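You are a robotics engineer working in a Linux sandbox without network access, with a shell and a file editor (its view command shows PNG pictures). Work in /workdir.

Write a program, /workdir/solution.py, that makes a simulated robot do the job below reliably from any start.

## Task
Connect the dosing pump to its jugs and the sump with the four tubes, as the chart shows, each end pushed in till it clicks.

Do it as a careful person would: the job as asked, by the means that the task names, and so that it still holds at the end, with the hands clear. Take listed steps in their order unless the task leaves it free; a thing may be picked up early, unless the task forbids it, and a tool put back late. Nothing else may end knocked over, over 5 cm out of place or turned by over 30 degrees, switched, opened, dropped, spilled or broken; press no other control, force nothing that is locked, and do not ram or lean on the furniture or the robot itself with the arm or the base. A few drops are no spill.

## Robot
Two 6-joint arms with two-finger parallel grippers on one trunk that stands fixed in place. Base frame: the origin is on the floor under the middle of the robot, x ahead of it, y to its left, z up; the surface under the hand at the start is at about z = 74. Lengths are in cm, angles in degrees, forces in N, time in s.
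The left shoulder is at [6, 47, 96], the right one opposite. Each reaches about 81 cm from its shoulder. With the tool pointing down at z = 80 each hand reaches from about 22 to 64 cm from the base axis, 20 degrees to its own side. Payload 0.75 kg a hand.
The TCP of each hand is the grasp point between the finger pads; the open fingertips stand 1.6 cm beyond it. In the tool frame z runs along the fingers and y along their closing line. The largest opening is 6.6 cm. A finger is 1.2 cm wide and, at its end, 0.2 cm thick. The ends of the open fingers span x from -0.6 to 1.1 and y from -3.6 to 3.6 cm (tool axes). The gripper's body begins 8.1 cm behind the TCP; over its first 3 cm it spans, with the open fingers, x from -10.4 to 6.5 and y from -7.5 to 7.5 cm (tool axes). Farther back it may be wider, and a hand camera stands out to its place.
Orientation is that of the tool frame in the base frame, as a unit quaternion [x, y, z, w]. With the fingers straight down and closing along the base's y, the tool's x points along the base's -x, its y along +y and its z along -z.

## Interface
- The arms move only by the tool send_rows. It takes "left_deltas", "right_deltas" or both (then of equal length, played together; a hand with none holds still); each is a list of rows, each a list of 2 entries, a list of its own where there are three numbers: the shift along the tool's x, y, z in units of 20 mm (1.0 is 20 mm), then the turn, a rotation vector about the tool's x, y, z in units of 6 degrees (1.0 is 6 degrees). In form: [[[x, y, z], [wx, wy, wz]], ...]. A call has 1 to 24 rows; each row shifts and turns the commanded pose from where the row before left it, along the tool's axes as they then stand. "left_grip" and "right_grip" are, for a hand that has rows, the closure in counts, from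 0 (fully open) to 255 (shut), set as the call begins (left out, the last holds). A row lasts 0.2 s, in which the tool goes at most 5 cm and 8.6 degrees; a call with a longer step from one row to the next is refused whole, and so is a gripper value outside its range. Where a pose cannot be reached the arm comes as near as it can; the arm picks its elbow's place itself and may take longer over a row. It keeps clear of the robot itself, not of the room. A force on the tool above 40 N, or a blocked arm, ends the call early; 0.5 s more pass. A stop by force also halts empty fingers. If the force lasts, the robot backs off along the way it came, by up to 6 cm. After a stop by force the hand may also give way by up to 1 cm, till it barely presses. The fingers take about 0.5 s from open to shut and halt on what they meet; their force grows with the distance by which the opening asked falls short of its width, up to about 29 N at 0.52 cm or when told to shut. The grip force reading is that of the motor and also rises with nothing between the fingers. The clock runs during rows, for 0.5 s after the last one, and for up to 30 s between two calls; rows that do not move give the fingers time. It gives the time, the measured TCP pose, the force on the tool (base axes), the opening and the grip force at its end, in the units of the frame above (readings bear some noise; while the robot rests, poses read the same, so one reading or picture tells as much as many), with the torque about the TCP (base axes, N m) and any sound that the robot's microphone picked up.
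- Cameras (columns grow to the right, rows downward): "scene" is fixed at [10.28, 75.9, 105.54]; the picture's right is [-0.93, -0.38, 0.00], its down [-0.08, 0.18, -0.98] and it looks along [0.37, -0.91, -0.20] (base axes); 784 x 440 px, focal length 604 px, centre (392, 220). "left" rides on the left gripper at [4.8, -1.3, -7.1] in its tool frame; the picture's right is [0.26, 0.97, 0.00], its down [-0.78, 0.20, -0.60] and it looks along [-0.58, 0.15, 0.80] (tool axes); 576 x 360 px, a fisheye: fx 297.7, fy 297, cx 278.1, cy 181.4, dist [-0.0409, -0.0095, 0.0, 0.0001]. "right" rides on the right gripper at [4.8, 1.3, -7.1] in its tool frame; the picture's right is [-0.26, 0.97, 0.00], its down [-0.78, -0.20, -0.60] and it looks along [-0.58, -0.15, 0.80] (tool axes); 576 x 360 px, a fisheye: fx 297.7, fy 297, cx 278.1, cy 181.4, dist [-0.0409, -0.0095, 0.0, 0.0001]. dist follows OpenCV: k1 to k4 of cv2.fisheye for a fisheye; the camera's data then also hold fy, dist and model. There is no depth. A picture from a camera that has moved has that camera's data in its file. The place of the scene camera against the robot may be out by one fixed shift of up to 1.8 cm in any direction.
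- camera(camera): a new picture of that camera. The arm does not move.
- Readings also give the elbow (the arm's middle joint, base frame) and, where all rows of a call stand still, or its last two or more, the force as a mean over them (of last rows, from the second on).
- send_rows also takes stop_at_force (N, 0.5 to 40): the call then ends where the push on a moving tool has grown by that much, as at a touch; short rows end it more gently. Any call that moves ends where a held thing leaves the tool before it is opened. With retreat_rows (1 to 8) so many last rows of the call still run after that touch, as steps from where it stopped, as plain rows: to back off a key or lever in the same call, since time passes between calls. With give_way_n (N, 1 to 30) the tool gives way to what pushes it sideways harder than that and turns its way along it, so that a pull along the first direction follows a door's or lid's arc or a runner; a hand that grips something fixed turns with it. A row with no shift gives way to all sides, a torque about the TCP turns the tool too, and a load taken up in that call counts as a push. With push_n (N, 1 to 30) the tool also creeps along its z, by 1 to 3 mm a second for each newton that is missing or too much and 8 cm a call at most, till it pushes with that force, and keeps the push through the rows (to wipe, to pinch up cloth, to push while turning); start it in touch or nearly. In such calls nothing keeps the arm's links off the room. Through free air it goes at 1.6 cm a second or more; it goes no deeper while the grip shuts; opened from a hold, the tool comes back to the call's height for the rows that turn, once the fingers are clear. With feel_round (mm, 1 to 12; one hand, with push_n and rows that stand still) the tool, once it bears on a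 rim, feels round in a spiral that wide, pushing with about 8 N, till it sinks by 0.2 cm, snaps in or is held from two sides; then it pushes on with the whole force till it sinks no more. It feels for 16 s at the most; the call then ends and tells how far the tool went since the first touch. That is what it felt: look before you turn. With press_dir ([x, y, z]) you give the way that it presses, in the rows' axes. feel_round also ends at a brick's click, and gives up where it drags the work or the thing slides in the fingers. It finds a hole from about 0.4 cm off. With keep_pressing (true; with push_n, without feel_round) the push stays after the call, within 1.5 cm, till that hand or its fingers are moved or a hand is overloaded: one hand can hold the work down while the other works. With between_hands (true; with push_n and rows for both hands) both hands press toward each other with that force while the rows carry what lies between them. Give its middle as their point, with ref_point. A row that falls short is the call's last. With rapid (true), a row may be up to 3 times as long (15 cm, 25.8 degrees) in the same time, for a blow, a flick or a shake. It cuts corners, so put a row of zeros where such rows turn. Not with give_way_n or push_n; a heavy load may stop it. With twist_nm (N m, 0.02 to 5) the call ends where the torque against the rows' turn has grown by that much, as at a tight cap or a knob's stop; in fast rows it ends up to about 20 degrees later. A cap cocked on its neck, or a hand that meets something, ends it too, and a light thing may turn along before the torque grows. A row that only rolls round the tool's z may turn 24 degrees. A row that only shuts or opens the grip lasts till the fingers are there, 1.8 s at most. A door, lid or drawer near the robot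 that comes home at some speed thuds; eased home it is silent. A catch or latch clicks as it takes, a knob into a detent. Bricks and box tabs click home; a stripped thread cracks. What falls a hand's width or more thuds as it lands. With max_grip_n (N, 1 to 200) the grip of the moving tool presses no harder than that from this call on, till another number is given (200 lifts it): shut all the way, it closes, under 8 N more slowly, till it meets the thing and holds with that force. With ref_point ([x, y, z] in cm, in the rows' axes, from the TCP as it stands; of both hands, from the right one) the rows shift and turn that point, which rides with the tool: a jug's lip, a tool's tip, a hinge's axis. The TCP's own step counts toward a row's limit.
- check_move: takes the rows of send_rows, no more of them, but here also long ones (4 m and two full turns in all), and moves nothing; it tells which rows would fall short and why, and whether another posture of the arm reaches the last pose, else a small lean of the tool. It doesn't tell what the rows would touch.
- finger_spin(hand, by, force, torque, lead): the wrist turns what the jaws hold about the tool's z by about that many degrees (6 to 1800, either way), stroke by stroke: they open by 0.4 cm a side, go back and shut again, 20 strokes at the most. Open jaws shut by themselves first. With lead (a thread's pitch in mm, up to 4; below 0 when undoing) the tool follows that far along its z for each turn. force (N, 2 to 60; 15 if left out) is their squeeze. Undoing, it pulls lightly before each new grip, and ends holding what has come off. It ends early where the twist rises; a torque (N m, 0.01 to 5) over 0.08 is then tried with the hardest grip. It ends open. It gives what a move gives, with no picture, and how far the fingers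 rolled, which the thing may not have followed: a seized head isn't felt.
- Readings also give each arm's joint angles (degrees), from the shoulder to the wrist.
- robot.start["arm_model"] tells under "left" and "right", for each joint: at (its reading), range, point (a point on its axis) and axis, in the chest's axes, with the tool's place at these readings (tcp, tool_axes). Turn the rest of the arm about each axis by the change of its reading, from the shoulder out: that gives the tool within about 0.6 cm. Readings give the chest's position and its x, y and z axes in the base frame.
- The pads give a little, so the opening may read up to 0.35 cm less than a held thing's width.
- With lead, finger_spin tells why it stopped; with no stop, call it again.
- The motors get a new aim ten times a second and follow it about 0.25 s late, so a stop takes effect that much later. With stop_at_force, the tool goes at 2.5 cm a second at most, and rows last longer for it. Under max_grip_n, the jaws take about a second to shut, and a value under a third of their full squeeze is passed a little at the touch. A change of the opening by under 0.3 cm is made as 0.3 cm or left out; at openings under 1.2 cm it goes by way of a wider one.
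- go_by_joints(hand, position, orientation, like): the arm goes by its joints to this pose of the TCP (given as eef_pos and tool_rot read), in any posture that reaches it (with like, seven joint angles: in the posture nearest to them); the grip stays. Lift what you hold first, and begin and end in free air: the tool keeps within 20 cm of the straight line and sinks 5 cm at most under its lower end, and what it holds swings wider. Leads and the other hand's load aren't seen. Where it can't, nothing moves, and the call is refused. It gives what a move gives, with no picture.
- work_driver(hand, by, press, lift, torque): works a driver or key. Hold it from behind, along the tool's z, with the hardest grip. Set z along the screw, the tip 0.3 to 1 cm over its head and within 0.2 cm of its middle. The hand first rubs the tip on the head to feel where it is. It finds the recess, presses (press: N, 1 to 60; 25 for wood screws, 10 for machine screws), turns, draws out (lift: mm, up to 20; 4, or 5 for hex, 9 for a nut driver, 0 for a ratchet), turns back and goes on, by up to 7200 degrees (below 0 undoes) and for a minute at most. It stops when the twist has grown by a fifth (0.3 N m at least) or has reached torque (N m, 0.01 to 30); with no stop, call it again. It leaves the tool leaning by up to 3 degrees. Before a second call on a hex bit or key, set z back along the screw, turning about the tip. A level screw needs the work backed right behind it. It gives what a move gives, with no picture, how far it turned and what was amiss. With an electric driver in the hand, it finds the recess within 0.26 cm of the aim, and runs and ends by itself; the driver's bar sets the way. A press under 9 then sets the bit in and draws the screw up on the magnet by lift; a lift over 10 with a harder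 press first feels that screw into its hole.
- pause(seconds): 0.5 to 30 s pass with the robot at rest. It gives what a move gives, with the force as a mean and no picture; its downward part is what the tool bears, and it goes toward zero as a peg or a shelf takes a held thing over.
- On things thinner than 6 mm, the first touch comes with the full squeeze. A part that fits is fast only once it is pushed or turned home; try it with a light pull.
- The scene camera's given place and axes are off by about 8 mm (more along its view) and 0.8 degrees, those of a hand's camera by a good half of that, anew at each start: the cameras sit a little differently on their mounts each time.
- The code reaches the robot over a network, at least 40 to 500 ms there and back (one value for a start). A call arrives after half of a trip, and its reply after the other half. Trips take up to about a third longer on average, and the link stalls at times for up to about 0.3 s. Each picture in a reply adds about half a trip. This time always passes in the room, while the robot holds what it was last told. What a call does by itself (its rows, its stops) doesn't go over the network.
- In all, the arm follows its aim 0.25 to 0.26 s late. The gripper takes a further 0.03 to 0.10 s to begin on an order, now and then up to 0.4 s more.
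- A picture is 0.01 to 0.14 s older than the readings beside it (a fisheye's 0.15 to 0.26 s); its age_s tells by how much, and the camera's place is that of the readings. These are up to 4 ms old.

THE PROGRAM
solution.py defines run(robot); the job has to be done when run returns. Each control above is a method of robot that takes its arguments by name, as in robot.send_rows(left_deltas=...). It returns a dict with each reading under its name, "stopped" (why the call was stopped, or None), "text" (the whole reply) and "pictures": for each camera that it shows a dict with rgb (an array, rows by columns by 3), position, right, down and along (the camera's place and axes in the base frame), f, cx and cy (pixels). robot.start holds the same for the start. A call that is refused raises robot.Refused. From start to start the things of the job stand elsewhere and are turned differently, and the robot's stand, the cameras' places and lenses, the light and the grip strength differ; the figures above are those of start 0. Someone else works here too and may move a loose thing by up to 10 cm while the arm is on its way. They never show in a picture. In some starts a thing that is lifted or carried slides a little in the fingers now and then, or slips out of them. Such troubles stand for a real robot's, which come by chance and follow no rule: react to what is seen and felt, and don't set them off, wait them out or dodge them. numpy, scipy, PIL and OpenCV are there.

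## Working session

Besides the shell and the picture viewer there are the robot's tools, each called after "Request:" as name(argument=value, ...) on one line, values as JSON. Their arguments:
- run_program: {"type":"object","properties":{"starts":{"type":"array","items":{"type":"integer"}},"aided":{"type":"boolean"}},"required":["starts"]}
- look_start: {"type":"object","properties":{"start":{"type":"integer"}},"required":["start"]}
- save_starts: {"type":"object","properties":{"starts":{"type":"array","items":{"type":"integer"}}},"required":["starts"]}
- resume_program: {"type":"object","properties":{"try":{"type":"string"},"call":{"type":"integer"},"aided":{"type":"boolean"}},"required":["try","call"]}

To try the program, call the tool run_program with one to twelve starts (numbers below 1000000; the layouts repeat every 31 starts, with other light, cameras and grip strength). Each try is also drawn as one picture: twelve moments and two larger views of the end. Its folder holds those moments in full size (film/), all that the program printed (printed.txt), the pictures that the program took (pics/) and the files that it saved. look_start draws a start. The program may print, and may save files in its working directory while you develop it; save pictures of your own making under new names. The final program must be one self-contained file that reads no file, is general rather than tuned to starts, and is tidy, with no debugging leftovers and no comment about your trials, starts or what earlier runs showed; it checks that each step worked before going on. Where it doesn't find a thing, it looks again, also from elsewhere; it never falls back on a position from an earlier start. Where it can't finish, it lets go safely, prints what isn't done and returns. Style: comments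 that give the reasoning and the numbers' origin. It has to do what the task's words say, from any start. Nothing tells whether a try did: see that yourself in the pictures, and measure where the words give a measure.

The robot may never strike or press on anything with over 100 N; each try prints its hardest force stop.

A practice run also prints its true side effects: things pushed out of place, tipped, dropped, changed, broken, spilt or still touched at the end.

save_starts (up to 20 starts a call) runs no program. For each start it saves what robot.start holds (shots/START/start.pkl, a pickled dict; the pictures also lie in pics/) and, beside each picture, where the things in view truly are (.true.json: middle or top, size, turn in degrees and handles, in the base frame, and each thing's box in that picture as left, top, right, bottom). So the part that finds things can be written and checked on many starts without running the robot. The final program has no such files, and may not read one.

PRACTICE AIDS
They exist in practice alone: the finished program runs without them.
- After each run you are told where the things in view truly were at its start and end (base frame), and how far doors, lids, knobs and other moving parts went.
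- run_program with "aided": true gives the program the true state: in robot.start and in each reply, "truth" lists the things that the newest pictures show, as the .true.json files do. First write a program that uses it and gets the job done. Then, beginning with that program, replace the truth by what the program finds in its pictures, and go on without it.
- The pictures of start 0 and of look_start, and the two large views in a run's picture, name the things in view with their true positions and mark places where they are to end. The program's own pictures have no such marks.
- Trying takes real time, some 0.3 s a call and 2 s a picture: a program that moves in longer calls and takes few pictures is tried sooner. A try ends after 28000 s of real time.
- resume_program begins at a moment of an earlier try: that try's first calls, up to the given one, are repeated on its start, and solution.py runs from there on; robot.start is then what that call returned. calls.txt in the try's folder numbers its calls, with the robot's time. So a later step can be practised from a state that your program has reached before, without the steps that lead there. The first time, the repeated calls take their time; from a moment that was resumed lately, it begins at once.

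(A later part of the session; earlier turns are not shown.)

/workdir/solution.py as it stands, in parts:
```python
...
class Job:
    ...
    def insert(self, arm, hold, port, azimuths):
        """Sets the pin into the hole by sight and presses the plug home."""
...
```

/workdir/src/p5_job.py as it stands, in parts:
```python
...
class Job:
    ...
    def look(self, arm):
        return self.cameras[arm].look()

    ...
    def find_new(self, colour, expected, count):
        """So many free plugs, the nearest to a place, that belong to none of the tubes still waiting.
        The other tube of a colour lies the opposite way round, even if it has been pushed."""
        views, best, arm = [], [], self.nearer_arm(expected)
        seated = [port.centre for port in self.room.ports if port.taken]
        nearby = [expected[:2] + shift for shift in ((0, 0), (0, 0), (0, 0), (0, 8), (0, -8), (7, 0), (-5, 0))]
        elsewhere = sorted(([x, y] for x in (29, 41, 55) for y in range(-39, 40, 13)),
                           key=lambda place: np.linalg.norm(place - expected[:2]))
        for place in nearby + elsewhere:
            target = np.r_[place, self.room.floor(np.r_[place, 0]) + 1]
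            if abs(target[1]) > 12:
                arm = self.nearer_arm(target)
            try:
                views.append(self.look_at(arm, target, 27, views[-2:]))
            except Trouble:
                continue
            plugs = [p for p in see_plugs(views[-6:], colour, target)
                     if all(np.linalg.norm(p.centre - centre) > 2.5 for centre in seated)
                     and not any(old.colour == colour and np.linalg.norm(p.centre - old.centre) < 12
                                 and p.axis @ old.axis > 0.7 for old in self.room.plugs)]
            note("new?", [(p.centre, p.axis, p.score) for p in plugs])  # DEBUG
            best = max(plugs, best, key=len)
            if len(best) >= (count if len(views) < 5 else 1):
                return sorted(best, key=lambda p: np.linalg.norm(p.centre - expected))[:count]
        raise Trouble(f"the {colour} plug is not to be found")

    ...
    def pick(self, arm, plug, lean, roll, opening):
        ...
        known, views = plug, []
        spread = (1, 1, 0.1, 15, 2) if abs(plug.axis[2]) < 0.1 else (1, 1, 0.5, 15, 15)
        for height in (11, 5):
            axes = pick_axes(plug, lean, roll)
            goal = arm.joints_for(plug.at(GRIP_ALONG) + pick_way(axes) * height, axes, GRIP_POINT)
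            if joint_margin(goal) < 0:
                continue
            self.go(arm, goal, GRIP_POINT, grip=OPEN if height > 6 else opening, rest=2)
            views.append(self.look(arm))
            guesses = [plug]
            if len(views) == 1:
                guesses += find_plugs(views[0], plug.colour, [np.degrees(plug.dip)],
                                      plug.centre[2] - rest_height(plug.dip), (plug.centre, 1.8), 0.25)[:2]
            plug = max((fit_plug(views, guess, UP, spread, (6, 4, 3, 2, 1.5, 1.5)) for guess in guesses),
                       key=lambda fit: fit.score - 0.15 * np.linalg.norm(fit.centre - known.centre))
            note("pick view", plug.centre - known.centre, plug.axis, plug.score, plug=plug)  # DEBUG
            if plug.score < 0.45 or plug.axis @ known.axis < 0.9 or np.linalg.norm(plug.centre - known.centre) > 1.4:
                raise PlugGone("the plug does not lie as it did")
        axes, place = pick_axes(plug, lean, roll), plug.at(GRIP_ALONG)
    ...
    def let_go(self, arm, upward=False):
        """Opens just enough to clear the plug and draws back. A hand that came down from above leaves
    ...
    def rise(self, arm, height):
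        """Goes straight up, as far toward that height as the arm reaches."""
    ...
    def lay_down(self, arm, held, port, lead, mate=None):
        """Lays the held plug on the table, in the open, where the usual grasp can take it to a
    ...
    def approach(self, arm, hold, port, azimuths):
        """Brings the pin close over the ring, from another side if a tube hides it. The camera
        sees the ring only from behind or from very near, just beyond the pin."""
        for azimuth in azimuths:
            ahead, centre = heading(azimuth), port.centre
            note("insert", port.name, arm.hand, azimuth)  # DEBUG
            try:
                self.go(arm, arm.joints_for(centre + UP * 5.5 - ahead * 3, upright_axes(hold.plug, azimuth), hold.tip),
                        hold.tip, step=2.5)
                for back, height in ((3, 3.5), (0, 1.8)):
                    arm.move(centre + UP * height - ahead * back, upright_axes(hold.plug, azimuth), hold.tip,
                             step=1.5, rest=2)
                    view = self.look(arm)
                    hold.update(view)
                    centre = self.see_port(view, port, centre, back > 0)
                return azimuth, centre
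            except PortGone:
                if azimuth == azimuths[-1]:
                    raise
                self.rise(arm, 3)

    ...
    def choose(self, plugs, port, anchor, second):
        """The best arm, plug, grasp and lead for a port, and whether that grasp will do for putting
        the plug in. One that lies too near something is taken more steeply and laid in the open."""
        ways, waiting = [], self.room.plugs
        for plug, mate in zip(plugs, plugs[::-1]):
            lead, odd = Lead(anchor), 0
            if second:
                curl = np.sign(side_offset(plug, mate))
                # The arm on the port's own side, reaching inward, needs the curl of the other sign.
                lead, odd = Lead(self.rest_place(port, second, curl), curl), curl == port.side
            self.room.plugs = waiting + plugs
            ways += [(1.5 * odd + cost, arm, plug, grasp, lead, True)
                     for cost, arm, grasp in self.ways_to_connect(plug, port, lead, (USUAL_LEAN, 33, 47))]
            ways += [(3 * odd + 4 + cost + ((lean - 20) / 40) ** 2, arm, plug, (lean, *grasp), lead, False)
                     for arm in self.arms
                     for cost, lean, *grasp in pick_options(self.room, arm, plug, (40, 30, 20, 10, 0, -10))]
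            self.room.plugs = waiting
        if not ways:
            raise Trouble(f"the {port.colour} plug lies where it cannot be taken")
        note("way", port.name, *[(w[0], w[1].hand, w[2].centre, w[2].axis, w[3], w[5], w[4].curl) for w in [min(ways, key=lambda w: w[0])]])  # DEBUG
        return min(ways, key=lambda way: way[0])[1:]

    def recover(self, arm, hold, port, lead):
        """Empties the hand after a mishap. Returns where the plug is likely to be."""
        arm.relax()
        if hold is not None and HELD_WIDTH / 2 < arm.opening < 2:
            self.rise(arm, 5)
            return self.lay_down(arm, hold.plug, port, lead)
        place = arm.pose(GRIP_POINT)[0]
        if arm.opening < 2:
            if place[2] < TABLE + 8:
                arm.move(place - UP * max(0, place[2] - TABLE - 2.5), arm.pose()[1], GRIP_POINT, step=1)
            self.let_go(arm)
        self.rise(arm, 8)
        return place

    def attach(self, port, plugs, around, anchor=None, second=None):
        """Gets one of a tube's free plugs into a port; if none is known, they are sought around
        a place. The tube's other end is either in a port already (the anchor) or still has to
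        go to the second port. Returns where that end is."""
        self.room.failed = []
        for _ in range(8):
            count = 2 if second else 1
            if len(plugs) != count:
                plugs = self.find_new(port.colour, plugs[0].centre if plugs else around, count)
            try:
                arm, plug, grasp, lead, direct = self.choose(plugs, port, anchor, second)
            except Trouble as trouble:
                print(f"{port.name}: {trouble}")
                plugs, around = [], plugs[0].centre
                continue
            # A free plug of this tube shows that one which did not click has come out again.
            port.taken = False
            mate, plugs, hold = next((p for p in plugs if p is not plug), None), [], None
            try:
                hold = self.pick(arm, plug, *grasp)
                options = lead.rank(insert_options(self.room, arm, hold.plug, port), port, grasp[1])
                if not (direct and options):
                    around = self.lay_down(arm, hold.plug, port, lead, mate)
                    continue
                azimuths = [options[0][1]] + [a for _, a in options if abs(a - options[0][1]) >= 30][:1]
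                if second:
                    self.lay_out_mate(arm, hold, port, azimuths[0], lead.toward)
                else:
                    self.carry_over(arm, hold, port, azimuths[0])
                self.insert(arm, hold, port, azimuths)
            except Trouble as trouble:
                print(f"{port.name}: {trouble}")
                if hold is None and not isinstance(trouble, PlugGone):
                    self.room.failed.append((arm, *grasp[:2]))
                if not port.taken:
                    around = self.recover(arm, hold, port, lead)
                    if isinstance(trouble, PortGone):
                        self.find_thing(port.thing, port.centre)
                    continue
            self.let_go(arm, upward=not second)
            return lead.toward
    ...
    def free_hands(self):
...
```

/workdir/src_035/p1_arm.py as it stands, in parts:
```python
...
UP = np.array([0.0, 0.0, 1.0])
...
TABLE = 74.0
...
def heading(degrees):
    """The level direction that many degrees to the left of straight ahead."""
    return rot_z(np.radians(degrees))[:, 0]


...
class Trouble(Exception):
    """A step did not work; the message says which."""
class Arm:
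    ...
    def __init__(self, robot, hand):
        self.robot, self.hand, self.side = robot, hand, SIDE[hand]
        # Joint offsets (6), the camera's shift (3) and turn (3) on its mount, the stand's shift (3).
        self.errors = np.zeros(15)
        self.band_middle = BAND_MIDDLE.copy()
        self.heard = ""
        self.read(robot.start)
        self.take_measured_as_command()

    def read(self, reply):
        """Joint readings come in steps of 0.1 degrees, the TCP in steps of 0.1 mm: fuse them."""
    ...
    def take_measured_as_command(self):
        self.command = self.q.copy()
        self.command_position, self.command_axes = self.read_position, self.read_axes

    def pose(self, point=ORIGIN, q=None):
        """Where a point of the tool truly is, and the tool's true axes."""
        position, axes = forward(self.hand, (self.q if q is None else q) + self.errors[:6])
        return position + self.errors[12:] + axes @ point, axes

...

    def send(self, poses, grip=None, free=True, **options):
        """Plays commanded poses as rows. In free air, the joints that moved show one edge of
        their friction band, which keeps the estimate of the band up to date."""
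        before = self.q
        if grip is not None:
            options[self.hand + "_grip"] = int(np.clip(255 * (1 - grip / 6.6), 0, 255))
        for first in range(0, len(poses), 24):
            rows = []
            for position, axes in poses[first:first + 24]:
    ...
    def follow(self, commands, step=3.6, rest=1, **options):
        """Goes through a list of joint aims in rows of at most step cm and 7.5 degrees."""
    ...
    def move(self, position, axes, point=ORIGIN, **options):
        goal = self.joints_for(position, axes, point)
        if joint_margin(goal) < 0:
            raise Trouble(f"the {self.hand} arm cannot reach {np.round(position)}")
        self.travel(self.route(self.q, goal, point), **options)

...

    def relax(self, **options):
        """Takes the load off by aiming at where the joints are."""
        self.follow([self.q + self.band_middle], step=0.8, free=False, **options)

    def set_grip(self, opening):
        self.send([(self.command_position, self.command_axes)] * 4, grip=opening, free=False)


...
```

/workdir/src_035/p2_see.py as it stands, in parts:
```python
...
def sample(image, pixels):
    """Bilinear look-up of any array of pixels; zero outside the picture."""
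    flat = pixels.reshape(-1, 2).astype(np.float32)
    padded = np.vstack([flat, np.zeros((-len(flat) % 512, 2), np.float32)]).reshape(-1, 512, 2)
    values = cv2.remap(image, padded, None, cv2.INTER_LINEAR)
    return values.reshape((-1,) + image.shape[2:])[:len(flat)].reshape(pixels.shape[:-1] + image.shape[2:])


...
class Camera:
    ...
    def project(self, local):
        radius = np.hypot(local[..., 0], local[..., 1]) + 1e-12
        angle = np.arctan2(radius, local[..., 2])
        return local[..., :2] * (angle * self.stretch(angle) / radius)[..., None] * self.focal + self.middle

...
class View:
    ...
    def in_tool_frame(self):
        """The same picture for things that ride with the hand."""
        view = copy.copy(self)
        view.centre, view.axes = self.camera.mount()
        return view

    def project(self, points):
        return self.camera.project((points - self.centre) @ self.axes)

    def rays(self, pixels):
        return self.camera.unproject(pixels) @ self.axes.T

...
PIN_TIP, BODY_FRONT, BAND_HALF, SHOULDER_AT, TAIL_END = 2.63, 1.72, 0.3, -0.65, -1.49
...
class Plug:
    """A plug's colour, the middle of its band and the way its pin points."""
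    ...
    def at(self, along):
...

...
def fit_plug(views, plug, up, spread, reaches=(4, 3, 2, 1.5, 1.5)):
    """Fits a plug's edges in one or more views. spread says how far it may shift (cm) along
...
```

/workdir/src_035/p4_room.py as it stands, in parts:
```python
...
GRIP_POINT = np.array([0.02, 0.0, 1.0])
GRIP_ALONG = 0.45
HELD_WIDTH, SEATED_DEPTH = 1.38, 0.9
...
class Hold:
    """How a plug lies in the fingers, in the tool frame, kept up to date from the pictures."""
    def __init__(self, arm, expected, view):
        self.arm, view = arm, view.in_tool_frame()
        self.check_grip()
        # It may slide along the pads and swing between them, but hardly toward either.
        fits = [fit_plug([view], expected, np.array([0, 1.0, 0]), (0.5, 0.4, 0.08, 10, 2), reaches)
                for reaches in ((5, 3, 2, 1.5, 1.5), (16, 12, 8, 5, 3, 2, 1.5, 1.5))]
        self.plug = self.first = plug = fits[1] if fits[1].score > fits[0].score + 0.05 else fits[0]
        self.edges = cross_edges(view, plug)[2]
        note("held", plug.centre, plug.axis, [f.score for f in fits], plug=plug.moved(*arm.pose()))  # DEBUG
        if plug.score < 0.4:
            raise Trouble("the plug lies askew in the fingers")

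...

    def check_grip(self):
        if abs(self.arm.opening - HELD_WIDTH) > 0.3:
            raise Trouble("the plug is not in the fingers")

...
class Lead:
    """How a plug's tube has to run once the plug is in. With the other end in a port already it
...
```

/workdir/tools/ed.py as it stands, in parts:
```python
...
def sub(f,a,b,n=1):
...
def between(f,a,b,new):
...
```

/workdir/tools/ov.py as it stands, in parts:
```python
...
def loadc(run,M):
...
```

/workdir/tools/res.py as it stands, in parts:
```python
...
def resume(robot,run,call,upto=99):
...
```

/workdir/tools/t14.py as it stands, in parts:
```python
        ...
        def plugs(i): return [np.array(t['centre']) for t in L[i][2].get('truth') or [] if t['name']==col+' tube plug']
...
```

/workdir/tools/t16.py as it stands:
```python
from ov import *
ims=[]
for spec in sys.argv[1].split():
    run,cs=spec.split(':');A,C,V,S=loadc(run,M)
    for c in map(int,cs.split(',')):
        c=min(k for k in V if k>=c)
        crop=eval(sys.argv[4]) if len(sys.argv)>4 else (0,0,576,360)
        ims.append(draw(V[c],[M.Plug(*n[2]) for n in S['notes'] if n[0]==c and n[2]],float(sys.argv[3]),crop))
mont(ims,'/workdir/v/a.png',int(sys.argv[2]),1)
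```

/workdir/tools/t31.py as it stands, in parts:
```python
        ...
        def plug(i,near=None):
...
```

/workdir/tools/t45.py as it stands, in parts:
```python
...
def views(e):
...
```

```bash
cd /workdir/tools; grep -n "PIN_TIP\b.*=\|SHOULDER_AT\|TAIL_" ../src/p2_see.py | head; grep -n "576\|360\b\|shape\[" ../src/p2_see.py ../src/p3_map.py | head; cat > t60.py <<'EOF'
from ov import *
import p4_room as R
from multiprocessing import Pool
def one(d):
    run=os.path.basename(d);out=[]
    try: A,C,V,S=loadc(run,M)
    except Exception as e: return out
    N=S['notes']
    for i,n in enumerate(N):
        if n[1][0]=='held' and N[i-1][1][0]=='closed' and n[0] in V:
            _,op,c,a=N[i-1][1];v=V[n[0]].in_tool_frame();e=M.Plug(n[2][0],c,a)
            old=max(n[1][3]);fits=[]
            for s in (0,.5,1,1.5,-.5,-1):
                f=M.fit_plug([v],M.Plug(e.colour,e.at(s),a),np.array([0,1.,0]),(0.5,.4,.08,10,2),(8,5,3,2,1.5,1.5));fits.append(f)
            b=max(fits,key=lambda f:f.score)
            nxt=[m[1] for m in N[i+1:i+60] if m[1][0] in('P:','way','lay down','shoulder')][:1]
            out.append((run,n[0],old,(R.GRIP_POINT-n[1][1])@n[1][2],b.score,(R.GRIP_POINT-b.centre)@b.axis,np.degrees(np.arccos(min(1,b.axis@a))),np.degrees(np.arccos(min(1,b.axis@n[1][2]))),str(nxt[0][:2])[:70] if nxt and nxt[0][0]!='way' else ''))
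    return out
import os
D=[d for d in sorted(glob.glob('/workdir/runs/0[2-4]*')) if os.path.exists(d+'/state.pkl') and int(os.path.basename(d)[:3]) in (27,28,29,30,31,43)]
print(len(D))
with Pool(4) as p: O=sum(p.map(one,D),[])
pickle.dump(O,open('/workdir/v/t60.pkl','wb'))
a=np.array([o[2:8] for o in O]);print(len(O));print(np.percentile(a,[0,1,5,25,50,75,95,99,100],axis=0).round(2))
for o in O:
    if o[2]<0.62 or o[4]-o[2]>.15 or not 0.1<o[5]<0.9: print(o[0],o[1],np.round(o[2:8],2),o[8])
EOF
nproc; timeout 560 python t60.py
```

```text
227:PIN_TIP, BODY_FRONT, BAND_HALF, SHOULDER_AT, TAIL_END = 2.63, 1.72, 0.3, -0.65, -1.49
228:BODY_RADIUS, TAIL_RADIUS, PIN_RADIUS = 0.75, 0.4, 0.26
333:            (tint, *arcs(TAIL_END, TAIL_RADIUS, 22, 4, 1)),
334:            (view.image, *flanks(-1.35, -1.0, TAIL_RADIUS, 4)),
../src/p2_see.py:17:    return values.reshape((-1,) + image.shape[2:])[:len(flat)].reshape(pixels.shape[:-1] + image.shape[2:])
../src/p2_see.py:138:    inside = ((pixels > 3) & (pixels < np.array(image.shape[1::-1]) - 4)).all(1)
../src/p2_see.py:144:    step = np.zeros(slopes.shape[1])
../src/p2_see.py:283:        for angle in range(0, 360, 10):
2
43
375
[[ 0.18  0.07  0.32 -0.55  0.04  0.  ]
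 [ 0.37  0.15  0.43  0.09  0.07  0.01]
 [ 0.46  0.28  0.48  0.27  0.23  0.03]
 [ 0.62  0.37  0.63  0.37  0.55  0.07]
 [ 0.76  0.44  0.76  0.44  0.87  0.13]
 [ 0.82  0.5   0.82  0.5   1.28  0.21]
 [ 0.86  0.57  0.86  0.58  2.88  1.29]
 [ 0.89  0.66  0.89  0.72  8.89  8.49]
 [ 0.96  0.82  0.99  1.37 17.41 24.49]]
027_start110 268 [0.62 0.36 0.63 0.36 1.89 0.15] ('shoulder', 0.35)
027_start110 633 [0.61 0.53 0.59 0.53 0.39 0.09] ('lay down', array([ 34.  , -10.43,  74.75]))
027_start110 655 [0.56 0.51 0.58 0.57 0.84 0.26] ('lay down', array([ 32.  , -11.57,  74.75]))
027_start110 677 [0.58 0.49 0.56 0.47 0.66 0.3 ] ('lay down', array([ 32.  , -10.7 ,  74.75]))
027_start110 699 [0.51 0.44 0.54 0.49 1.01 0.68] ('lay down', array([ 32.  , -16.35,  74.75]))
027_start110 721 [0.49 0.7  0.51 0.69 1.03 0.11] ('lay down', array([ 30.  , -15.08,  74.75]))
027_start110 743 [0.59 0.37 0.58 0.6  0.86 1.29] ('lay down', array([ 32.  , -11.65,  74.75]))
027_start110 765 [0.62 0.28 0.61 0.28 1.29 0.1 ] ('lay down', array([34.  , -9.8 , 74.75]))
027_start111 268 [0.55 0.45 0.54 0.46 0.39 0.24] 
027_start111 348 [0.54 0.32 0.55 0.33 0.55 0.15] ('P:', 'All eight plugs clicked home.')
027_start113 276 [0.51 0.42 0.49 0.42 0.62 0.09] 
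027_start113 356 [0.56 0.39 0.56 0.38 0.54 0.28] ('P:', 'All eight plugs clicked home.')
027_start116 279 [0.52 0.54 0.51 0.54 2.34 0.13] 
027_start116 361 [0.32 0.43 0.32 0.43 1.45 0.06] ('shoulder', 0.35)
027_start118 284 [0.59 0.44 0.58 0.44 0.91 0.06] 
027_start118 365 [0.51 0.29 0.49 0.29 0.79 0.07] ('P:', 'All eight plugs clicked home.')
027_start120 268 [0.42 0.65 0.42 0.65 2.18 0.03] 
027_start120 347 [0.51 0.57 0.51 0.57 3.   0.09] ('P:', 'All eight plugs clicked home.')
027_start123 320 [0.48 0.15 0.48 0.16 0.46 0.14] 
027_start123 400 [0.48 0.22 0.45 0.23 0.63 0.41] ('P:', 'All eight plugs clicked home.')
027_start127 310 [0.56 0.6  0.54 0.59 1.13 0.09] 
027_start127 396 [0.62 0.3  0.61 0.3  1.1  0.12] ('P:', 'All eight plugs clicked home.')
027_start129 167 [0.58 0.52 0.56 0.52 1.03 0.12] 
027_start129 369 [0.45 0.35 0.44 0.34 0.98 0.21] ('P:', 'All eight plugs clicked home.')
027_start132 371 [0.56 0.4  0.56 0.4  0.41 0.18] ('P:', 'All eight plugs clicked home.')
027_start134 286 [0.54 0.35 0.54 0.34 1.05 0.07] 
027_start134 417 [0.49 0.35 0.48 0.35 1.47 0.07] ('P:', 'All eight plugs clicked home.')
027_start135 131 [0.58 0.38 0.59 0.38 1.58 0.08] 
027_start135 421 [0.52 0.39 0.54 0.4  0.41 0.18] ('P:', 'All eight plugs clicked home.')
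028_start114 391 [0.52 0.57 0.51 0.57 2.18 0.09] ('P:', 'All eight plugs clicked home.')
028_start115 292 [0.52 0.3  0.54 0.3  1.36 0.13] 
028_start115 371 [0.55 0.35 0.55 0.35 0.27 0.16] ('P:', 'All eight plugs clicked home.')
028_start117 277 [0.56 0.49 0.56 0.49 0.88 0.04] 
028_start117 358 [0.55 0.36 0.54 0.36 1.03 0.15] ('P:', 'All eight plugs clicked home.')
028_start119 239 [0.61 0.32 0.62 0.32 0.74 0.09] 
028_start119 319 [0.52 0.36 0.49 0.36 0.67 0.07] 
028_start119 399 [0.45 0.44 0.45 0.45 1.72 0.06] ('P:', 'All eight plugs clicked home.')
028_start121 109 [0.59 0.31 0.59 0.31 1.38 0.39] 
028_start121 293 [0.54 0.26 0.54 0.26 0.28 0.11] 
028_start121 375 [0.55 0.47 0.55 0.47 0.87 0.3 ] ('P:', 'All eight plugs clicked home.')
028_start122 272 [0.45 0.5  0.44 0.5  1.25 0.09] 
028_start122 369 [0.54 0.35 0.54 0.35 0.93 0.11] ('P:', 'All eight plugs clicked home.')
028_start126 271 [0.51 0.5  0.49 0.5  1.02 0.04] 
028_start126 351 [0.54 0.37 0.54 0.37 1.06 0.02] ('P:', 'All eight plugs clicked home.')
028_start141 348 [0.54 0.32 0.52 0.33 1.94 0.43] ('P:', 'All eight plugs clicked home.')
028_start154 250 [0.62 0.37 0.59 0.37 0.47 0.3 ] 
028_start154 295 [0.51 0.25 0.48 0.25 0.8  0.17] 
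028_start154 374 [0.49 0.47 0.49 0.46 0.93 0.19] ('P:', 'All eight plugs clicked home.')
028_start160 140 [0.38 0.34 0.46 0.39 2.44 7.7 ] ('shoulder', 0.35)
028_start160 418 [0.62 0.23 0.61 0.24 1.11 0.24] ('P:', 'No plug has clicked into: calcium jug, pump A in, pump B in')
028_start166 63 [0.62 0.31 0.62 0.31 0.94 0.06] ('lay down', array([26.  ,  5.69, 74.75]))
028_start166 344 [0.51 0.07 0.51 0.06 1.2  0.28] 
028_start166 425 [0.46 0.5  0.46 0.5  0.31 0.16] ('P:', 'No plug has clicked into: pump A in')
030_start160 370 [0.55 0.36 0.52 0.36 0.13 0.57] ('P:', 'All eight plugs clicked home.')
030_start166 63 [0.61 0.42 0.63 0.43 0.86 0.46] ('lay down', array([26.  ,  6.08, 74.75]))
030_start166 307 [0.46 0.3  0.46 0.31 0.44 0.2 ] 
030_start166 386 [0.51 0.12 0.51 0.12 0.68 0.2 ] ('P:', 'All eight plugs clicked home.')
030_start203 266 [0.55 0.4  0.52 0.4  1.88 0.19] 
030_start203 346 [0.45 0.49 0.46 0.49 0.64 0.02] ('P:', 'All eight plugs clicked home.')
030_start216 293 [0.48 0.3  0.49 0.3  1.03 0.04] 
030_start216 370 [0.46 0.37 0.46 0.37 1.1  0.16] ('P:', 'All eight plugs clicked home.')
030_start217 269 [0.49 0.41 0.48 0.41 1.53 0.04] 
030_start217 350 [0.49 0.48 0.49 0.48 1.35 0.02] ('P:', 'All eight plugs clicked home.')
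030_start218 108 [0.62 0.43 0.63 0.43 8.06 0.6 ] 
030_start218 308 [0.49 0.82 0.51 0.81 1.41 0.07] ('lay down', array([ 34.  , -19.71,  74.75]))
030_start218 337 [0.55 0.3  0.52 0.3  0.85 0.21] 
030_start219 269 [0.51 0.33 0.49 0.33 0.24 0.07] 
030_start219 349 [0.58 0.09 0.61 0.09 0.66 0.12] ('P:', 'All eight plugs clicked home.')
030_start220 294 [0.46 0.44 0.45 0.44 0.4  0.08] 
030_start220 384 [0.55 0.29 0.54 0.29 1.27 0.13] ('P:', 'All eight plugs clicked home.')
030_start222 166 [0.52 0.36 0.51 0.36 0.29 0.12] 
030_start222 446 [0.49 0.39 0.51 0.39 0.57 0.3 ] ('P:', 'No plug has clicked into: pump A in')
030_start227 109 [0.61 0.36 0.58 0.36 1.21 0.05] 
030_start227 343 [0.45 0.47 0.44 0.47 1.06 0.19] ('P:', 'All eight plugs clicked home.')
030_start228 294 [0.52 0.33 0.54 0.33 0.62 0.2 ] 
030_start228 373 [0.56 0.48 0.58 0.48 0.42 0.14] ('P:', 'All eight plugs clicked home.')
030_start99 195 [0.55 0.38 0.54 0.38 0.79 0.14] 
030_start99 277 [0.42 0.37 0.41 0.37 0.47 0.25] 
030_start99 355 [0.51 0.37 0.52 0.37 1.14 0.27] ('P:', 'All eight plugs clicked home.')
031_start222 166 [0.52 0.36 0.51 0.36 0.29 0.12] 
043_start303 331 [0.44 0.34 0.42 0.34 0.65 0.14] 
043_start303 414 [0.44 0.4  0.45 0.39 0.51 0.51] ('P:', 'All eight plugs clicked home.')
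043_start315 94 [0.61 0.36 0.61 0.36 1.27 0.08] 
043_start315 313 [0.45 0.47 0.46 0.48 2.56 0.35] 
043_start330 118 [ 0.18  0.57  0.87 -0.55  6.48  6.86] ('P:', 'pump B in: the plug lies askew in the fingers')
043_start330 141 [ 0.31  0.38  0.77 -0.26  9.   24.49] ('P:', 'pump B in: the plug lies askew in the fingers')
043_start330 164 [ 0.45  0.34  0.75 -0.12  3.39 21.75] ('shoulder', 0.35)
043_start330 437 [0.52 0.66 0.51 0.66 0.42 0.29] 
043_start330 520 [0.56 0.39 0.54 0.39 1.29 0.09] ('P:', 'pump B in: the blue plug lies where it cannot be taken')
043_start346 162 [0.49 0.37 0.51 0.37 5.19 0.08] ('P:', 'pump B in: the plug does not go into the pump B in')
043_start346 283 [0.58 0.38 0.52 0.38 0.14 0.42] 
043_start346 529 [0.56 0.28 0.58 0.28 0.88 0.02] ('P:', 'All eight plugs clicked home.')
043_start352 63 [0.61 0.4  0.59 0.4  0.47 0.2 ] ('lay down', array([26.  ,  6.  , 74.75]))
043_start352 387 [0.44 0.41 0.44 0.41 0.5  0.05] 
043_start352 471 [0.52 0.39 0.51 0.4  0.87 0.14] 
043_start361 119 [ 0.18  0.32  0.69  1.37  2.31 18.75] ('P:', 'pump B in: the plug lies askew in the fingers')
043_start361 386 [0.48 0.33 0.49 0.33 0.04 0.03] 
043_start361 468 [0.54 0.46 0.52 0.46 0.46 0.08] ('P:', 'All eight plugs clicked home.')
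```

```bash
cd /workdir; grep -E "^[0-9]+ way (buffer|calcium|sump).* 0\.00\)$" runs/0[2-4]*/notes.txt | sed 's/runs.//; s/.notes.txt//' | cut -c1-130 | awk -F'start' '{split($2,a,":"); print "L" a[1]%31, $0}' | tail -30; grep -h "plugs" runs/043_start330/notes.txt runs/043_start361/notes.txt | head -2 | cut -c1-420; cd tools; python t16.py "043_start330:53,55,57,61,64,66" 3 1
```

```text
L20 032_start237:61 way buffer jug (0.13 left [36.33 1.74 74.64] [-0.33 -0.95 0.01] (40 0 3.20) True 0.00)
L20 034_start268:61 way buffer jug (0.27 left [36.27 1.73 74.56] [-0.32 -0.95 0.02] (40 0 3.20) True 0.00)
L5 043_start315:361 way buffer jug (0.51 left [28.06 7.55 74.86] [-0.38 -0.92 -0.07] (47 0 3.20) True 0.00)
L20 043_start330:61 way buffer jug (1.12 left [36.43 1.83 74.37] [-0.33 -0.94 0.01] (40 0 3.20) True 0.00)
L20 043_start330:272 way calcium jug (1.51 left [34.94 -2.83 74.67] [0.24 -0.97 0.05] (40 0 3.20) True 0.00)
L20 043_start361:61 way buffer jug (0.07 left [36.40 1.70 74.72] [-0.33 -0.94 -0.00] (40 0 3.20) True 0.00)
50 plugs ((red [32.61 -9.65 74.73] -90.46) (red [37.24 -9.68 74.73] -90.40) (red [29.85 -18.94 74.71] 89.48) (blue [36.51 1.74 74.73] -108.08) (blue [39.60 -18.16 74.69] 82.74) (red [34.49 -19.01 74.69] 91.84) (blue [44.16 -18.77 74.71] 82.15))
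50 plugs ((red [32.51 -9.68 74.74] -90.35) (red [37.15 -9.70 74.73] -89.83) (red [29.76 -18.96 74.73] 89.83) (blue [36.40 1.72 74.74] -107.10) (red [34.39 -19.03 74.73] 88.86) (blue [39.49 -18.19 74.68] 81.86) (blue [44.04 -18.80 74.69] 82.29))
```

View /workdir/v/a.png

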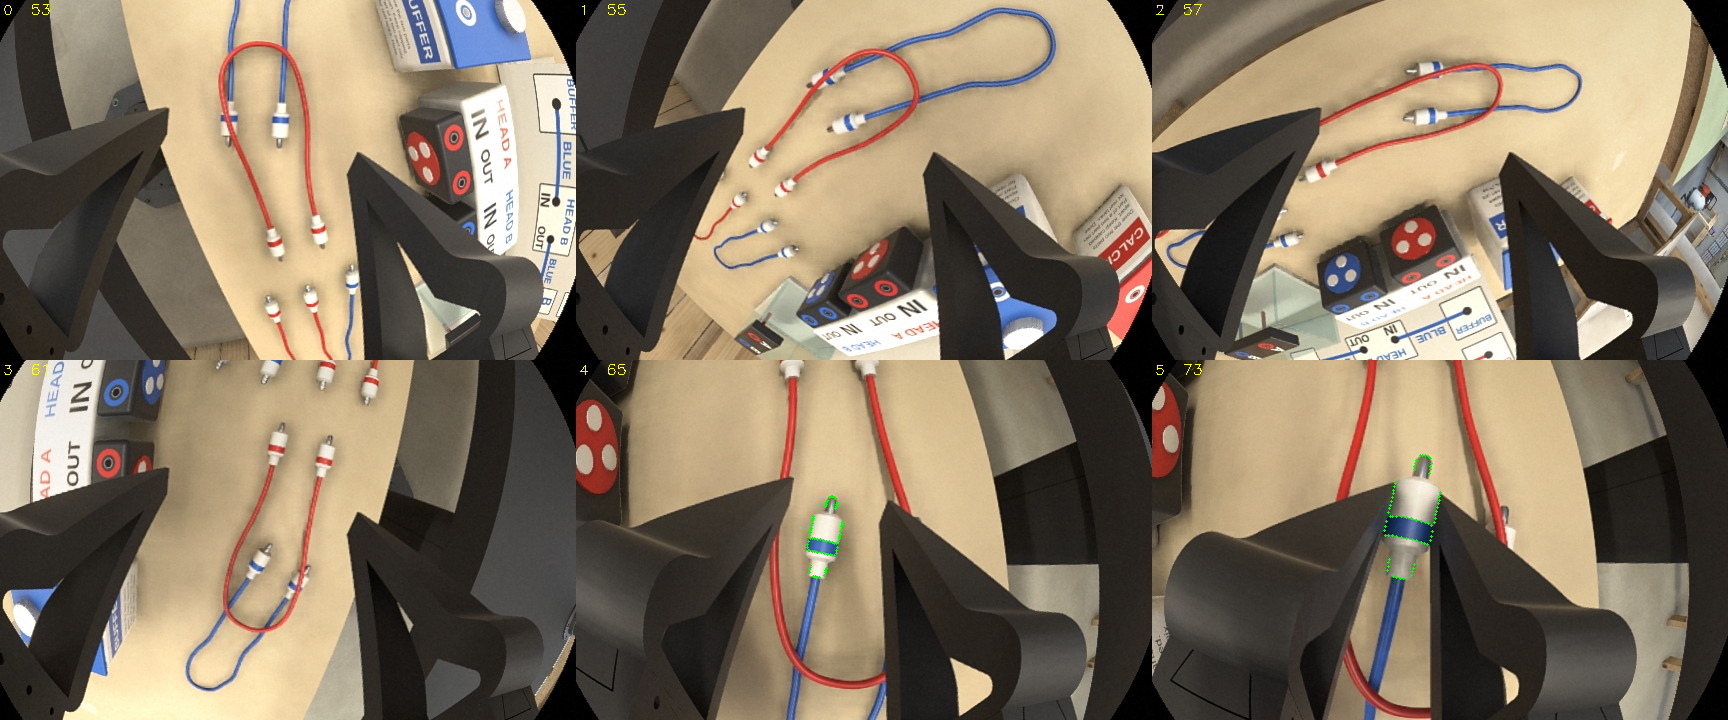

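```bash
cd /workdir; sed -n 225,262p src/p2_see.py; sed -n 388,415p src/p2_see.py; cat tools/ed.py
```

```text
# Places along the plug's axis from the middle of its band, and radii, measured in close-ups.
PIN_TIP, BODY_FRONT, BAND_HALF, SHOULDER_AT, TAIL_END = 2.63, 1.72, 0.3, -0.65, -1.49
BODY_RADIUS, TAIL_RADIUS, PIN_RADIUS = 0.75, 0.4, 0.26


class Plug:
    """A plug's colour, the middle of its band and the way its pin points."""

    def __init__(self, colour, centre, axis, score=1.0):
        self.colour, self.centre, self.axis, self.score = colour, centre, axis, score

    def at(self, along):
        return self.centre + self.axis * along

    @property
    def dip(self):
        return np.arcsin(-self.axis[2])

    def moved(self, position, axes):
        return Plug(self.colour, position + axes @ self.centre, axes @ self.axis, self.score)


def rest_height(dip):
    """The band's height over the table when the plug dips by this angle, on its body or pin."""
    return max(BODY_RADIUS * np.cos(dip) + (BODY_FRONT - 0.15) * np.sin(dip),
               PIN_RADIUS + (PIN_TIP - PIN_RADIUS) * np.sin(dip))


def find_plugs(view, colour, dips=(0,), floor=TABLE, near=None, least=0.4):
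    """Plugs resting on a floor, best first. Each coloured pixel beside a white one is tried as
    the band, with every heading and dip (degrees), against the look of a plug."""
    coloured = view.coloured[colour]
    rows, columns = np.nonzero((coloured > 0.35) & (cv2.dilate(view.white, np.ones((15, 15))) > 0.6))
    pixels = np.column_stack([columns, rows]).astype(float)
    pixels = pixels[view.rays(pixels)[:, 2] < -0.4]
    spots = view.on_plane(pixels, floor + 1.4)
    keep = (spots[:, 0] > 15) & (spots[:, 0] < 75) & (abs(spots[:, 1]) < 60)
    planes = unit(np.cross(rays, [plug.axis for plug in plugs]))
    axis = np.linalg.solve(planes.T @ planes + 0.03 * np.eye(3), plugs[0].axis + plugs[1].axis)
    return Plug(plugs[0].colour, ends.mean(0), unit(axis))


def see_plugs(views, colour, around):
    """Plugs in any attitude, within 30 cm of a place, that the last view and an earlier one agree on."""
    for view in views:
        if colour not in view.plugs:
            view.plugs[colour] = [settle(view, plug) for plug in find_plugs(
                view, colour, (0, 20, 35, 50, 65), near=(around, 30), least=0.3)[:6]]
    found = []
    for other in views[:-1]:
        pair = [views[-1], other]
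        ours, theirs = (view.plugs[colour] for view in pair)
        for guess in ours + theirs + [triangulate(pair, (a, b)) for a in ours for b in theirs]:
            if guess is not None:
                plug = fit_plug(pair, guess, UP, (0.6, 0.6, 0.6, 20, 20), (6, 4, 3, 2, 1.5, 1.5))
                hover = plug.centre[2] - TABLE - rest_height(max(0, plug.dip))
                if plug.score > 0.55 and hover > -0.6:
                    found.append((plug.score - 0.1 * min(abs(hover), 2), plug))
    plugs = []
    for _, plug in sorted(found, key=lambda entry: -entry[0]):
        # Two plugs side by side also seem to meet at a false height, on the same lines of sight.
        if all(unit(plug.centre - view.centre) @ unit(known.centre - view.centre) < 0.999
               for known in plugs for view in views):
            plugs.append(plug)
    return plugs
import re
def sub(f,a,b,n=1):
    s=open(f).read();assert s.count(a)>=1,(f,a[:60]);assert n==0 or s.count(a)==n,(s.count(a),a[:60]);open(f,'w').write(s.replace(a,b))
def between(f,a,b,new):
    s=open(f).read();i=s.index(a);j=s.index(b,i) if b else len(s);open(f,'w').write(s[:i]+new+s[j:])
```

```bash
cd /workdir/tools; python - <<'EOF'
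from ed import *
A,S,R,J='../src/p1_arm.py','../src/p2_see.py','../src/p4_room.py','../src/p5_job.py'
# standing still is not a move that can fall short
sub(A,'def send(self, poses, grip=None, free=True, **options):','def send(self, poses, grip=None, free=True, must_arrive=True, **options):')
sub(A,'''                self.take_measured_as_command()
                raise Trouble(f"the {self.hand} arm stopped: {reply['stopped'] or 'out of reach'}")''',
'''                self.take_measured_as_command()
                if reply["stopped"] or must_arrive:
                    raise Trouble(f"the {self.hand} arm stopped: {reply['stopped'] or 'out of reach'}")''')
sub(A,'''    def relax(self, **options):
        """Takes the load off by aiming at where the joints are."""
        self.follow([self.q + self.band_middle], step=0.8, free=False, **options)''',
'''    def relax(self):
        """Takes the load off by aiming at where the joints are."""
        self.follow([self.q + self.band_middle], step=0.8, free=False, must_arrive=False)''')
sub(A,'* 4, grip=opening, free=False)','* 4, grip=opening, free=False, must_arrive=False)')
sub(S,'''    def rays(self, pixels):''','''    def shows(self, point):
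        """Whether a point lies inside the picture, with some pixels to spare."""
        pixel = self.project(point)
        return (pixel > 5).all() and (pixel < np.array(self.pale.shape[::-1]) - 5).all()

    def rays(self, pixels):''')
sub(S,'''    """A plug's colour, the middle of its band and the way its pin points."""''',
'''    """A plug's colour, the middle of its band, the way its pin points, and how well it was seen."""''')
s=open(S).read().rstrip('\n')+'''


def hidden_mate(views, plug):
    """The other plug of a doubled-up tube, if something covers it. The plugs lie 4.6 cm apart, and
    the tube's second leg, a thin line of its colour, shows to which side."""
    across = np.cross(UP, plug.axis)

    def leg(side):
        points = np.array([plug.at(-back) + across * side * np.arange(2, 7, 0.1)[:, None] for back in range(3, 12)])
        points[..., 2] = TABLE + 0.3
        colour = np.vstack([sample(view.coloured[plug.colour], view.project(points)) for view in views])
        return np.sum(colour.max(1) - np.median(colour, 1))

    return Plug(plug.colour, plug.centre + across * 4.6 * max((1, -1), key=leg), plug.axis, score=0)
'''
open(S,'w').write(s)
between(R,'''        # It may slide along the pads and swing between them''','''        self.edges = cross_edges''','''        # It may slide along the pads and swing between them, but hardly toward either.
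        fits = [fit_plug([view], Plug(expected.colour, expected.at(slide), expected.axis), np.array([0, 1.0, 0]),
                         (0.5, 0.4, 0.08, 10, 2), (*wide, 5, 3, 2, 1.5, 1.5))
                for slide, wide in ((0, ()), (0, (16, 12, 8)), (0.5, (8,)), (-0.5, (8,)), (1, (8,)), (-1, (8,)))]
        # The farther a fit is from what was expected, the better it has to be.
        self.plug = self.first = plug = fits[np.argmax([fit.score for fit in fits] - np.r_[0, 0.05, [0.12] * 4])]
''')
sub(R,'''    def check_grip(self):''','''    @property
    def firm(self):
        """Whether the pads lie on the body. Coming down, the hand can push the plug off by its tube."""
        return abs((GRIP_POINT - self.plug.centre) @ self.plug.axis - GRIP_ALONG) < 0.6

    def check_grip(self):''')
sub(J,'''                return sorted(best, key=lambda p: np.linalg.norm(p.centre - expected))[:count]
''','''                best.sort(key=lambda p: np.linalg.norm(p.centre - expected))
                return best[:count] if len(best) >= count else [best[0], hidden_mate(views, best[0])]
''')
sub(J,'''            views.append(self.look(arm))
            guesses = [plug]
''','''            view = self.look(arm)
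            # A plug that stands steeply comes into the picture only when the hand is low.
            if not view.shows(plug.centre):
                continue
            views.append(view)
            guesses = [plug]
''')
sub(J,'''        for plug, mate in zip(plugs, plugs[::-1]):
            lead, odd = Lead(anchor), 0
''','''        for plug, mate in zip(plugs, plugs[::-1]):
            if not plug.score:
                continue
            lead, odd = Lead(anchor), 0
''')
between(J,'    def recover(self','    def attach(self','''    def recover(self, arm, hold, port, lead):
        """Empties the hand after a mishap. Returns where the plug is likely to be."""
        place = arm.pose(GRIP_POINT)[0]
        try:
            arm.relax()
            if hold is not None and HELD_WIDTH / 2 < arm.opening < 2:
                self.rise(arm, 5)
                return self.lay_down(arm, hold.plug, port, lead)
            if arm.opening < 2:
                if place[2] < TABLE + 8:
                    arm.move(place - UP * max(0, place[2] - TABLE - 2.5), arm.pose()[1], GRIP_POINT, step=1)
                self.let_go(arm)
            self.rise(arm, 8)
        except Trouble as trouble:
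            print(f"{port.name}: {trouble}")
            self.free_hands()
        return place

''')
sub(J,'for _ in range(8):\n            count','for attempt in range(8):\n            count')
sub(J,'if not (direct and options):','if not (direct and options and hold.firm):')
sub(J,'''                if hold is None and not isinstance(trouble, PlugGone):''','''                # A plug that has merely been moved speaks against the grasp only if that keeps happening.
                if hold is None and (attempt > 1 or not isinstance(trouble, PlugGone)):''')
EOF
grep -n "relax(" ../src/*.py | grep -v "relax()"; grep -n "def find_new" -A26 ../src/p5_job.py | tail -8
cat > t61.py <<'EOF'
from ov import *
import os
for run,cs in (('043_start330',(53,55,57,59,61)),('043_start361',(53,55,57,59,61)),('032_start237',(53,55,57,59,61)),('043_start330',(264,266,268,270,272))):
    A,C,V,S=loadc(run,M);w=[n[1][2] for n in S['notes'] if n[1][0]=='way' and n[0]==cs[-1]][0]
    p=M.Plug('blue' if cs[0]<100 else 'red',w[2],w[3]);print(run,p.centre,M.hidden_mate([V[c] for c in cs],p).centre)
# every survey plug: does the leg point to its true mate?
ok=bad=0
for d in sorted(glob.glob('/workdir/runs/028_*'))[:8]+sorted(glob.glob('/workdir/runs/043_*')):
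    A,C,V,S=loadc(os.path.basename(d),M);P=[M.Plug(c,p,M.heading(b)) for c,p,b in [n for n in S['notes'] if n[1][0]=='plugs'][0][1][1]]
    vs=[v for c,v in V.items() if c<51]
    for p in P:
        m=[q for q in P if q is not p and q.colour==p.colour and q.axis@p.axis>.7]
        if m:
            e=np.linalg.norm(M.hidden_mate(vs,p).centre-m[0].centre);ok+=e<2.5;bad+=e>=2.5
print(ok,bad)
A,C,V,S=loadc('043_start330',M)
import p4_room as R,types
N=S['notes']
for i,n in enumerate(N):
    if n[1][0]=='held' and n[0]<170:
        _,op,c,a=N[i-1][1];arm=types.SimpleNamespace(opening=op,pose=lambda:(np.zeros(3),np.eye(3)))
        h=R.Hold(arm,M.Plug(n[2][0],c,a),V[n[0]]);print(n[0],h.plug.score,h.firm,(R.GRIP_POINT-h.plug.centre)@h.plug.axis)
EOF
python t61.py
```

```text
../src/p1_arm.py:297:    def relax(self):
170-                                 and p.axis @ old.axis > 0.7 for old in self.room.plugs)]
171-            note("new?", [(p.centre, p.axis, p.score) for p in plugs])  # DEBUG
172-            best = max(plugs, best, key=len)
173-            if len(best) >= (count if len(views) < 5 else 1):
174-                best.sort(key=lambda p: np.linalg.norm(p.centre - expected))
175-                return best[:count] if len(best) >= count else [best[0], hidden_mate(views, best[0])]
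176-        raise Trouble(f"the {colour} plug is not to be found")
177-
043_start330 [36.43  1.83 74.37] [32.09  3.36 74.37]
043_start361 [36.4   1.7  74.72] [32.05  3.21 74.72]
032_start237 [36.33  1.74 74.64] [31.98  3.23 74.64]
043_start330 [34.94 -2.83 74.67] [39.4  -1.74 74.67]
104 3
73 0.7746478873239436 True 0.4121097796672941Traceback (most recent call last):
  File "/workdir/tools/t61.py", line 22, in <module>
    h=R.Hold(arm,M.Plug(n[2][0],c,a),V[n[0]]);print(n[0],h.plug.score,h.firm,(R.GRIP_POINT-h.plug.centre)@h.plug.axis)
  File "/workdir/src/p4_room.py", line 229, in __init__
    raise Trouble("the plug lies askew in the fingers")
p1_arm.Trouble: the plug lies askew in the fingers
```

```bash
cd /workdir/tools; python - <<'EOF'
from ed import *
R,J='../src/p4_room.py','../src/p5_job.py'
between(R,'''        # It may slide along the pads and swing between them''','''        self.edges = cross_edges''','''        # It may slide along the pads and swing between them, but hardly toward either. Each start
        # is a slide, the first search widths, and the margin by which its fit has to be better.
        starts = [(0, (), 0), (0, (16, 12, 8), 0.05)] + [(slide, (8,), 0.12) for slide in (-1, -0.5, 0.5, 1, 1.5)]
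        fits = [fit_plug([view], Plug(expected.colour, expected.at(slide), expected.axis), np.array([0, 1.0, 0]),
                         (0.5, 0.4, 0.08, 10, 2), (*wide, 5, 3, 2, 1.5, 1.5)) for slide, wide, _ in starts]
        self.plug = self.first = plug = fits[np.argmax([fit.score - start[2] for fit, start in zip(fits, starts)])]
''')
sub(J,'view.shows(plug.centre)','view.shows(plug.at(BODY_FRONT))')
EOF
cat > t62.py <<'EOF'
from ov import *
import os,types,p4_room as R
for run in ('043_start330','043_start361'):
  A,C,V,S=loadc(run,M);N=S['notes']
  for i,n in enumerate(N):
    if n[1][0]=='held' and n[0]<170:
        _,op,c,a=N[i-1][1];arm=types.SimpleNamespace(opening=op,pose=lambda:(np.zeros(3),np.eye(3)))
        h=R.Hold(arm,M.Plug(n[2][0],c,a),V[n[0]]);print(run,n[0],'%.2f'%h.plug.score,h.firm,'%.2f'%((R.GRIP_POINT-h.plug.centre)@h.plug.axis))
tot=0
for d in sorted(glob.glob('/workdir/runs/028_*'))+sorted(glob.glob('/workdir/runs/043_*')):
    A,C,V,S=loadc(os.path.basename(d),M)
    for n in S['notes']:
        if n[1][0]=='pick view' and n[0] in V:
            p=M.Plug(*n[2]);u=V[n[0]].project(p.at(M.BODY_FRONT));tot+=1
            if u[1]<25 and not (n[1][3]<0.02 and u[1]<0): print(os.path.basename(d),n[0],u.round(),'dip %.0f score %.2f'%(np.degrees(p.dip),n[1][3]))
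print(tot)
EOF
python t62.py
```

```text
043_start330 73 0.77 True 0.41
043_start330 118 0.87 False -0.55
043_start330 141 0.77 False -0.26
043_start330 164 0.75 True -0.12
043_start361 73 0.77 True 0.48
043_start361 119 0.69 False 1.37
028_start114 312 [297.  12.] dip 1 score 0.87
028_start115 133 [294.  18.] dip -1 score 0.94
028_start119 214 [225.  23.] dip 41 score 0.90
043_start315 131 [286.   2.] dip 55 score 0.69
043_start315 141 [290.  16.] dip 54 score 0.83
043_start315 435 [241. -33.] dip 68 score 0.11
043_start315 451 [246. -36.] dip 65 score 0.13
043_start315 459 [244. -37.] dip 65 score 0.04
043_start330 560 [304. -23.] dip 51 score 0.21
043_start330 568 [296. -23.] dip 51 score 0.23
043_start330 576 [297. -17.] dip 52 score 0.42
043_start330 584 [296. -27.] dip 44 score 0.20
043_start330 592 [289. -27.] dip 50 score 0.15
043_start330 600 [293. -23.] dip 56 score 0.18
043_start330 608 [293. -27.] dip 49 score 0.17
043_start346 359 [293.  11.] dip 56 score 0.82
043_start352 119 [300. -11.] dip 66 score 0.32
043_start352 127 [309. -25.] dip 64 score 0.14
043_start352 135 [304. -31.] dip 67 score 0.03
043_start352 143 [307. -31.] dip 67 score 0.03
043_start352 151 [310. -26.] dip 63 score 0.13
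043_start352 159 [304. -23.] dip 68 score 0.17
043_start352 167 [309. -26.] dip 63 score 0.11
043_start352 175 [316. -23.] dip 62 score 0.13
043_start361 140 [242. -29.] dip 67 score 0.13
043_start361 173 [300.  22.] dip 41 score 0.89
043_start361 294 [307.  16.] dip 43 score 0.94
376
```

```bash
cd /workdir; grep -E "way|P:" runs/043_start352/notes.txt | head -8 | cut -c1-150; grep -E "way|P:" runs/043_start346/notes.txt | head -12 | cut -c1-150; cat > res_solution.py <<'EOF'
import sys;sys.path.insert(0,'/workdir/tools');sys.path.insert(0,'/workdir/src')
import res
def run(robot): res.resume(robot,'043_start330',218,1)
EOF
cp res_solution.py solution.py; sed -n 216,220p runs/043_start330/calls.txt
```

```text
50 way buffer jug (6.74 left [23.19 -0.50 74.72] [0.25 -0.97 0.00] (0 -17 2.00) False -1.00)
73 way buffer jug (7.76 left [25.60 6.14 74.76] [-0.82 -0.58 0.01] (40 24 2.00) True -1.00)
117 way pump B in (7.27 left [40.03 4.79 76.38] [0.07 0.38 -0.92] (47 -35 2.40) True 0)
119 P: pump B in: the plug does not lie as it did
125 way pump B in (5.33 left [39.98 4.79 76.46] [0.06 0.41 -0.91] (40 -35 2.40) True 0)
127 P: pump B in: the plug does not lie as it did
133 way pump B in (5.32 left [39.95 4.78 76.47] [0.05 0.39 -0.92] (40 -35 2.40) True 0)
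135 P: pump B in: the plug does not lie as it did
50 way buffer jug (6.65 right [22.68 2.28 74.76] [0.21 -0.98 0.00] (0 -17 2.40) False -1.00)
73 way buffer jug (7.96 left [25.93 8.07 74.64] [-0.23 -0.97 0.05] (40 10 2.00) True -1.00)
81 P: buffer jug: the hand met something on its way down
87 way buffer jug (7.75 left [26.11 8.02 74.69] [-0.20 -0.98 0.03] (40 0 2.00) True -1.00)
151 way pump B in (0.49 right [29.12 -4.27 75.56] [-0.72 0.46 -0.52] (40 -17 3.20) True 0)
260 P: pump B in: the plug does not go into the pump B in
272 way pump B in (0.13 right [29.87 -16.14 75.90] [-0.64 -0.41 -0.65] (40 0 3.20) True 0)
308 way calcium jug (3.85 left [25.45 -12.06 74.76] [0.25 -0.97 0.01] (33 -24 2.00) True -1.00)
357 way pump A in (0.99 left [28.67 14.36 76.29] [-0.54 0.15 -0.83] (40 0 3.20) True 0)
394 way sump A (2.19 right [27.19 -33.17 74.73] [-0.17 0.98 0.00] (40 0 3.20) True -1.00)
435 way pump A out (0.52 right [28.34 -37.80 75.63] [-0.66 0.51 -0.55] (40 0 3.20) True 0)
472 way sump B (1.16 right [30.06 -24.88 74.70] [-0.46 0.89 -0.00] (40 -10 2.40) True 1.00)
216 433.4 s camera
217 440.1 s send_rows
218 440.4 s camera
219 449.4 s send_rows
220 451.2 s send_rows
```

Request:
resume_program(try="043_start330", call=218, aided=true)

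```text
start 330: the program ran to its end; ended at 535 s after 46 calls; force stops 0; side effects: none; picture: runs/044_start330/film.png
truly, at the start (base frame, cm): red dosing tube middle [35.5, 1.0, 75.0]; red tube plug middle [32.6, -10.3, 74.8], turned 1.0 degrees; red tube plug middle [37.3, -10.3, 74.8], turned 0.0 degrees; blue dosing tube middle [38.0, 12.7, 74.3]; blue tube plug middle [32.1, 2.7, 74.8], turned 160.0 degrees; blue tube plug middle [36.4, 1.1, 74.8], turned -16.0 degrees; red dosing tube middle [31.9, -30.0, 74.4]; red tube plug middle [29.8, -18.4, 74.8], turned 1.0 degrees; red tube plug middle [34.4, -18.5, 74.8], turned 177.0 degrees; blue dosing tube middle [40.3, -29.4, 74.4]; blue tube plug middle [39.6, -17.7, 74.8], turned 170.0 degrees; blue tube plug middle [44.2, -18.3, 74.8], turned -5.0 degrees; nano sump middle [55.5, -32.2, 79.3], turned -79.0 degrees; buffer jug middle [54.5, 7.5, 79.9], turned -90.0 degrees; twin dosing pump middle [53.7, -8.8, 78.0], turned -84.0 degrees; calcium jug middle [63.0, 19.0, 79.9], turned -72.0 degrees
truly, at the end (base frame, cm): red dosing tube middle [34.4, 7.9, 74.3]; red tube plug middle [35.1, -3.5, 74.8], turned 179.0 degrees; red tube plug middle [36.7, -2.9, 74.8], turned 171.0 degrees; blue dosing tube middle [54.7, -3.7, 91.7]; blue tube plug middle [50.5, -12.0, 83.2], turned 80.0 degrees; red dosing tube middle [31.9, -30.0, 74.4]; red tube plug middle [29.8, -18.4, 74.8], turned 1.0 degrees; red tube plug middle [34.4, -18.5, 74.8], turned 177.0 degrees; blue dosing tube middle [40.3, -29.4, 74.4]; blue tube plug middle [39.6, -17.7, 74.8], turned 170.0 degrees; blue tube plug middle [44.2, -18.3, 74.8], turned -5.0 degrees; nano sump middle [55.5, -32.2, 79.3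], turned -79.0 degrees
calls 265 taken 2
```

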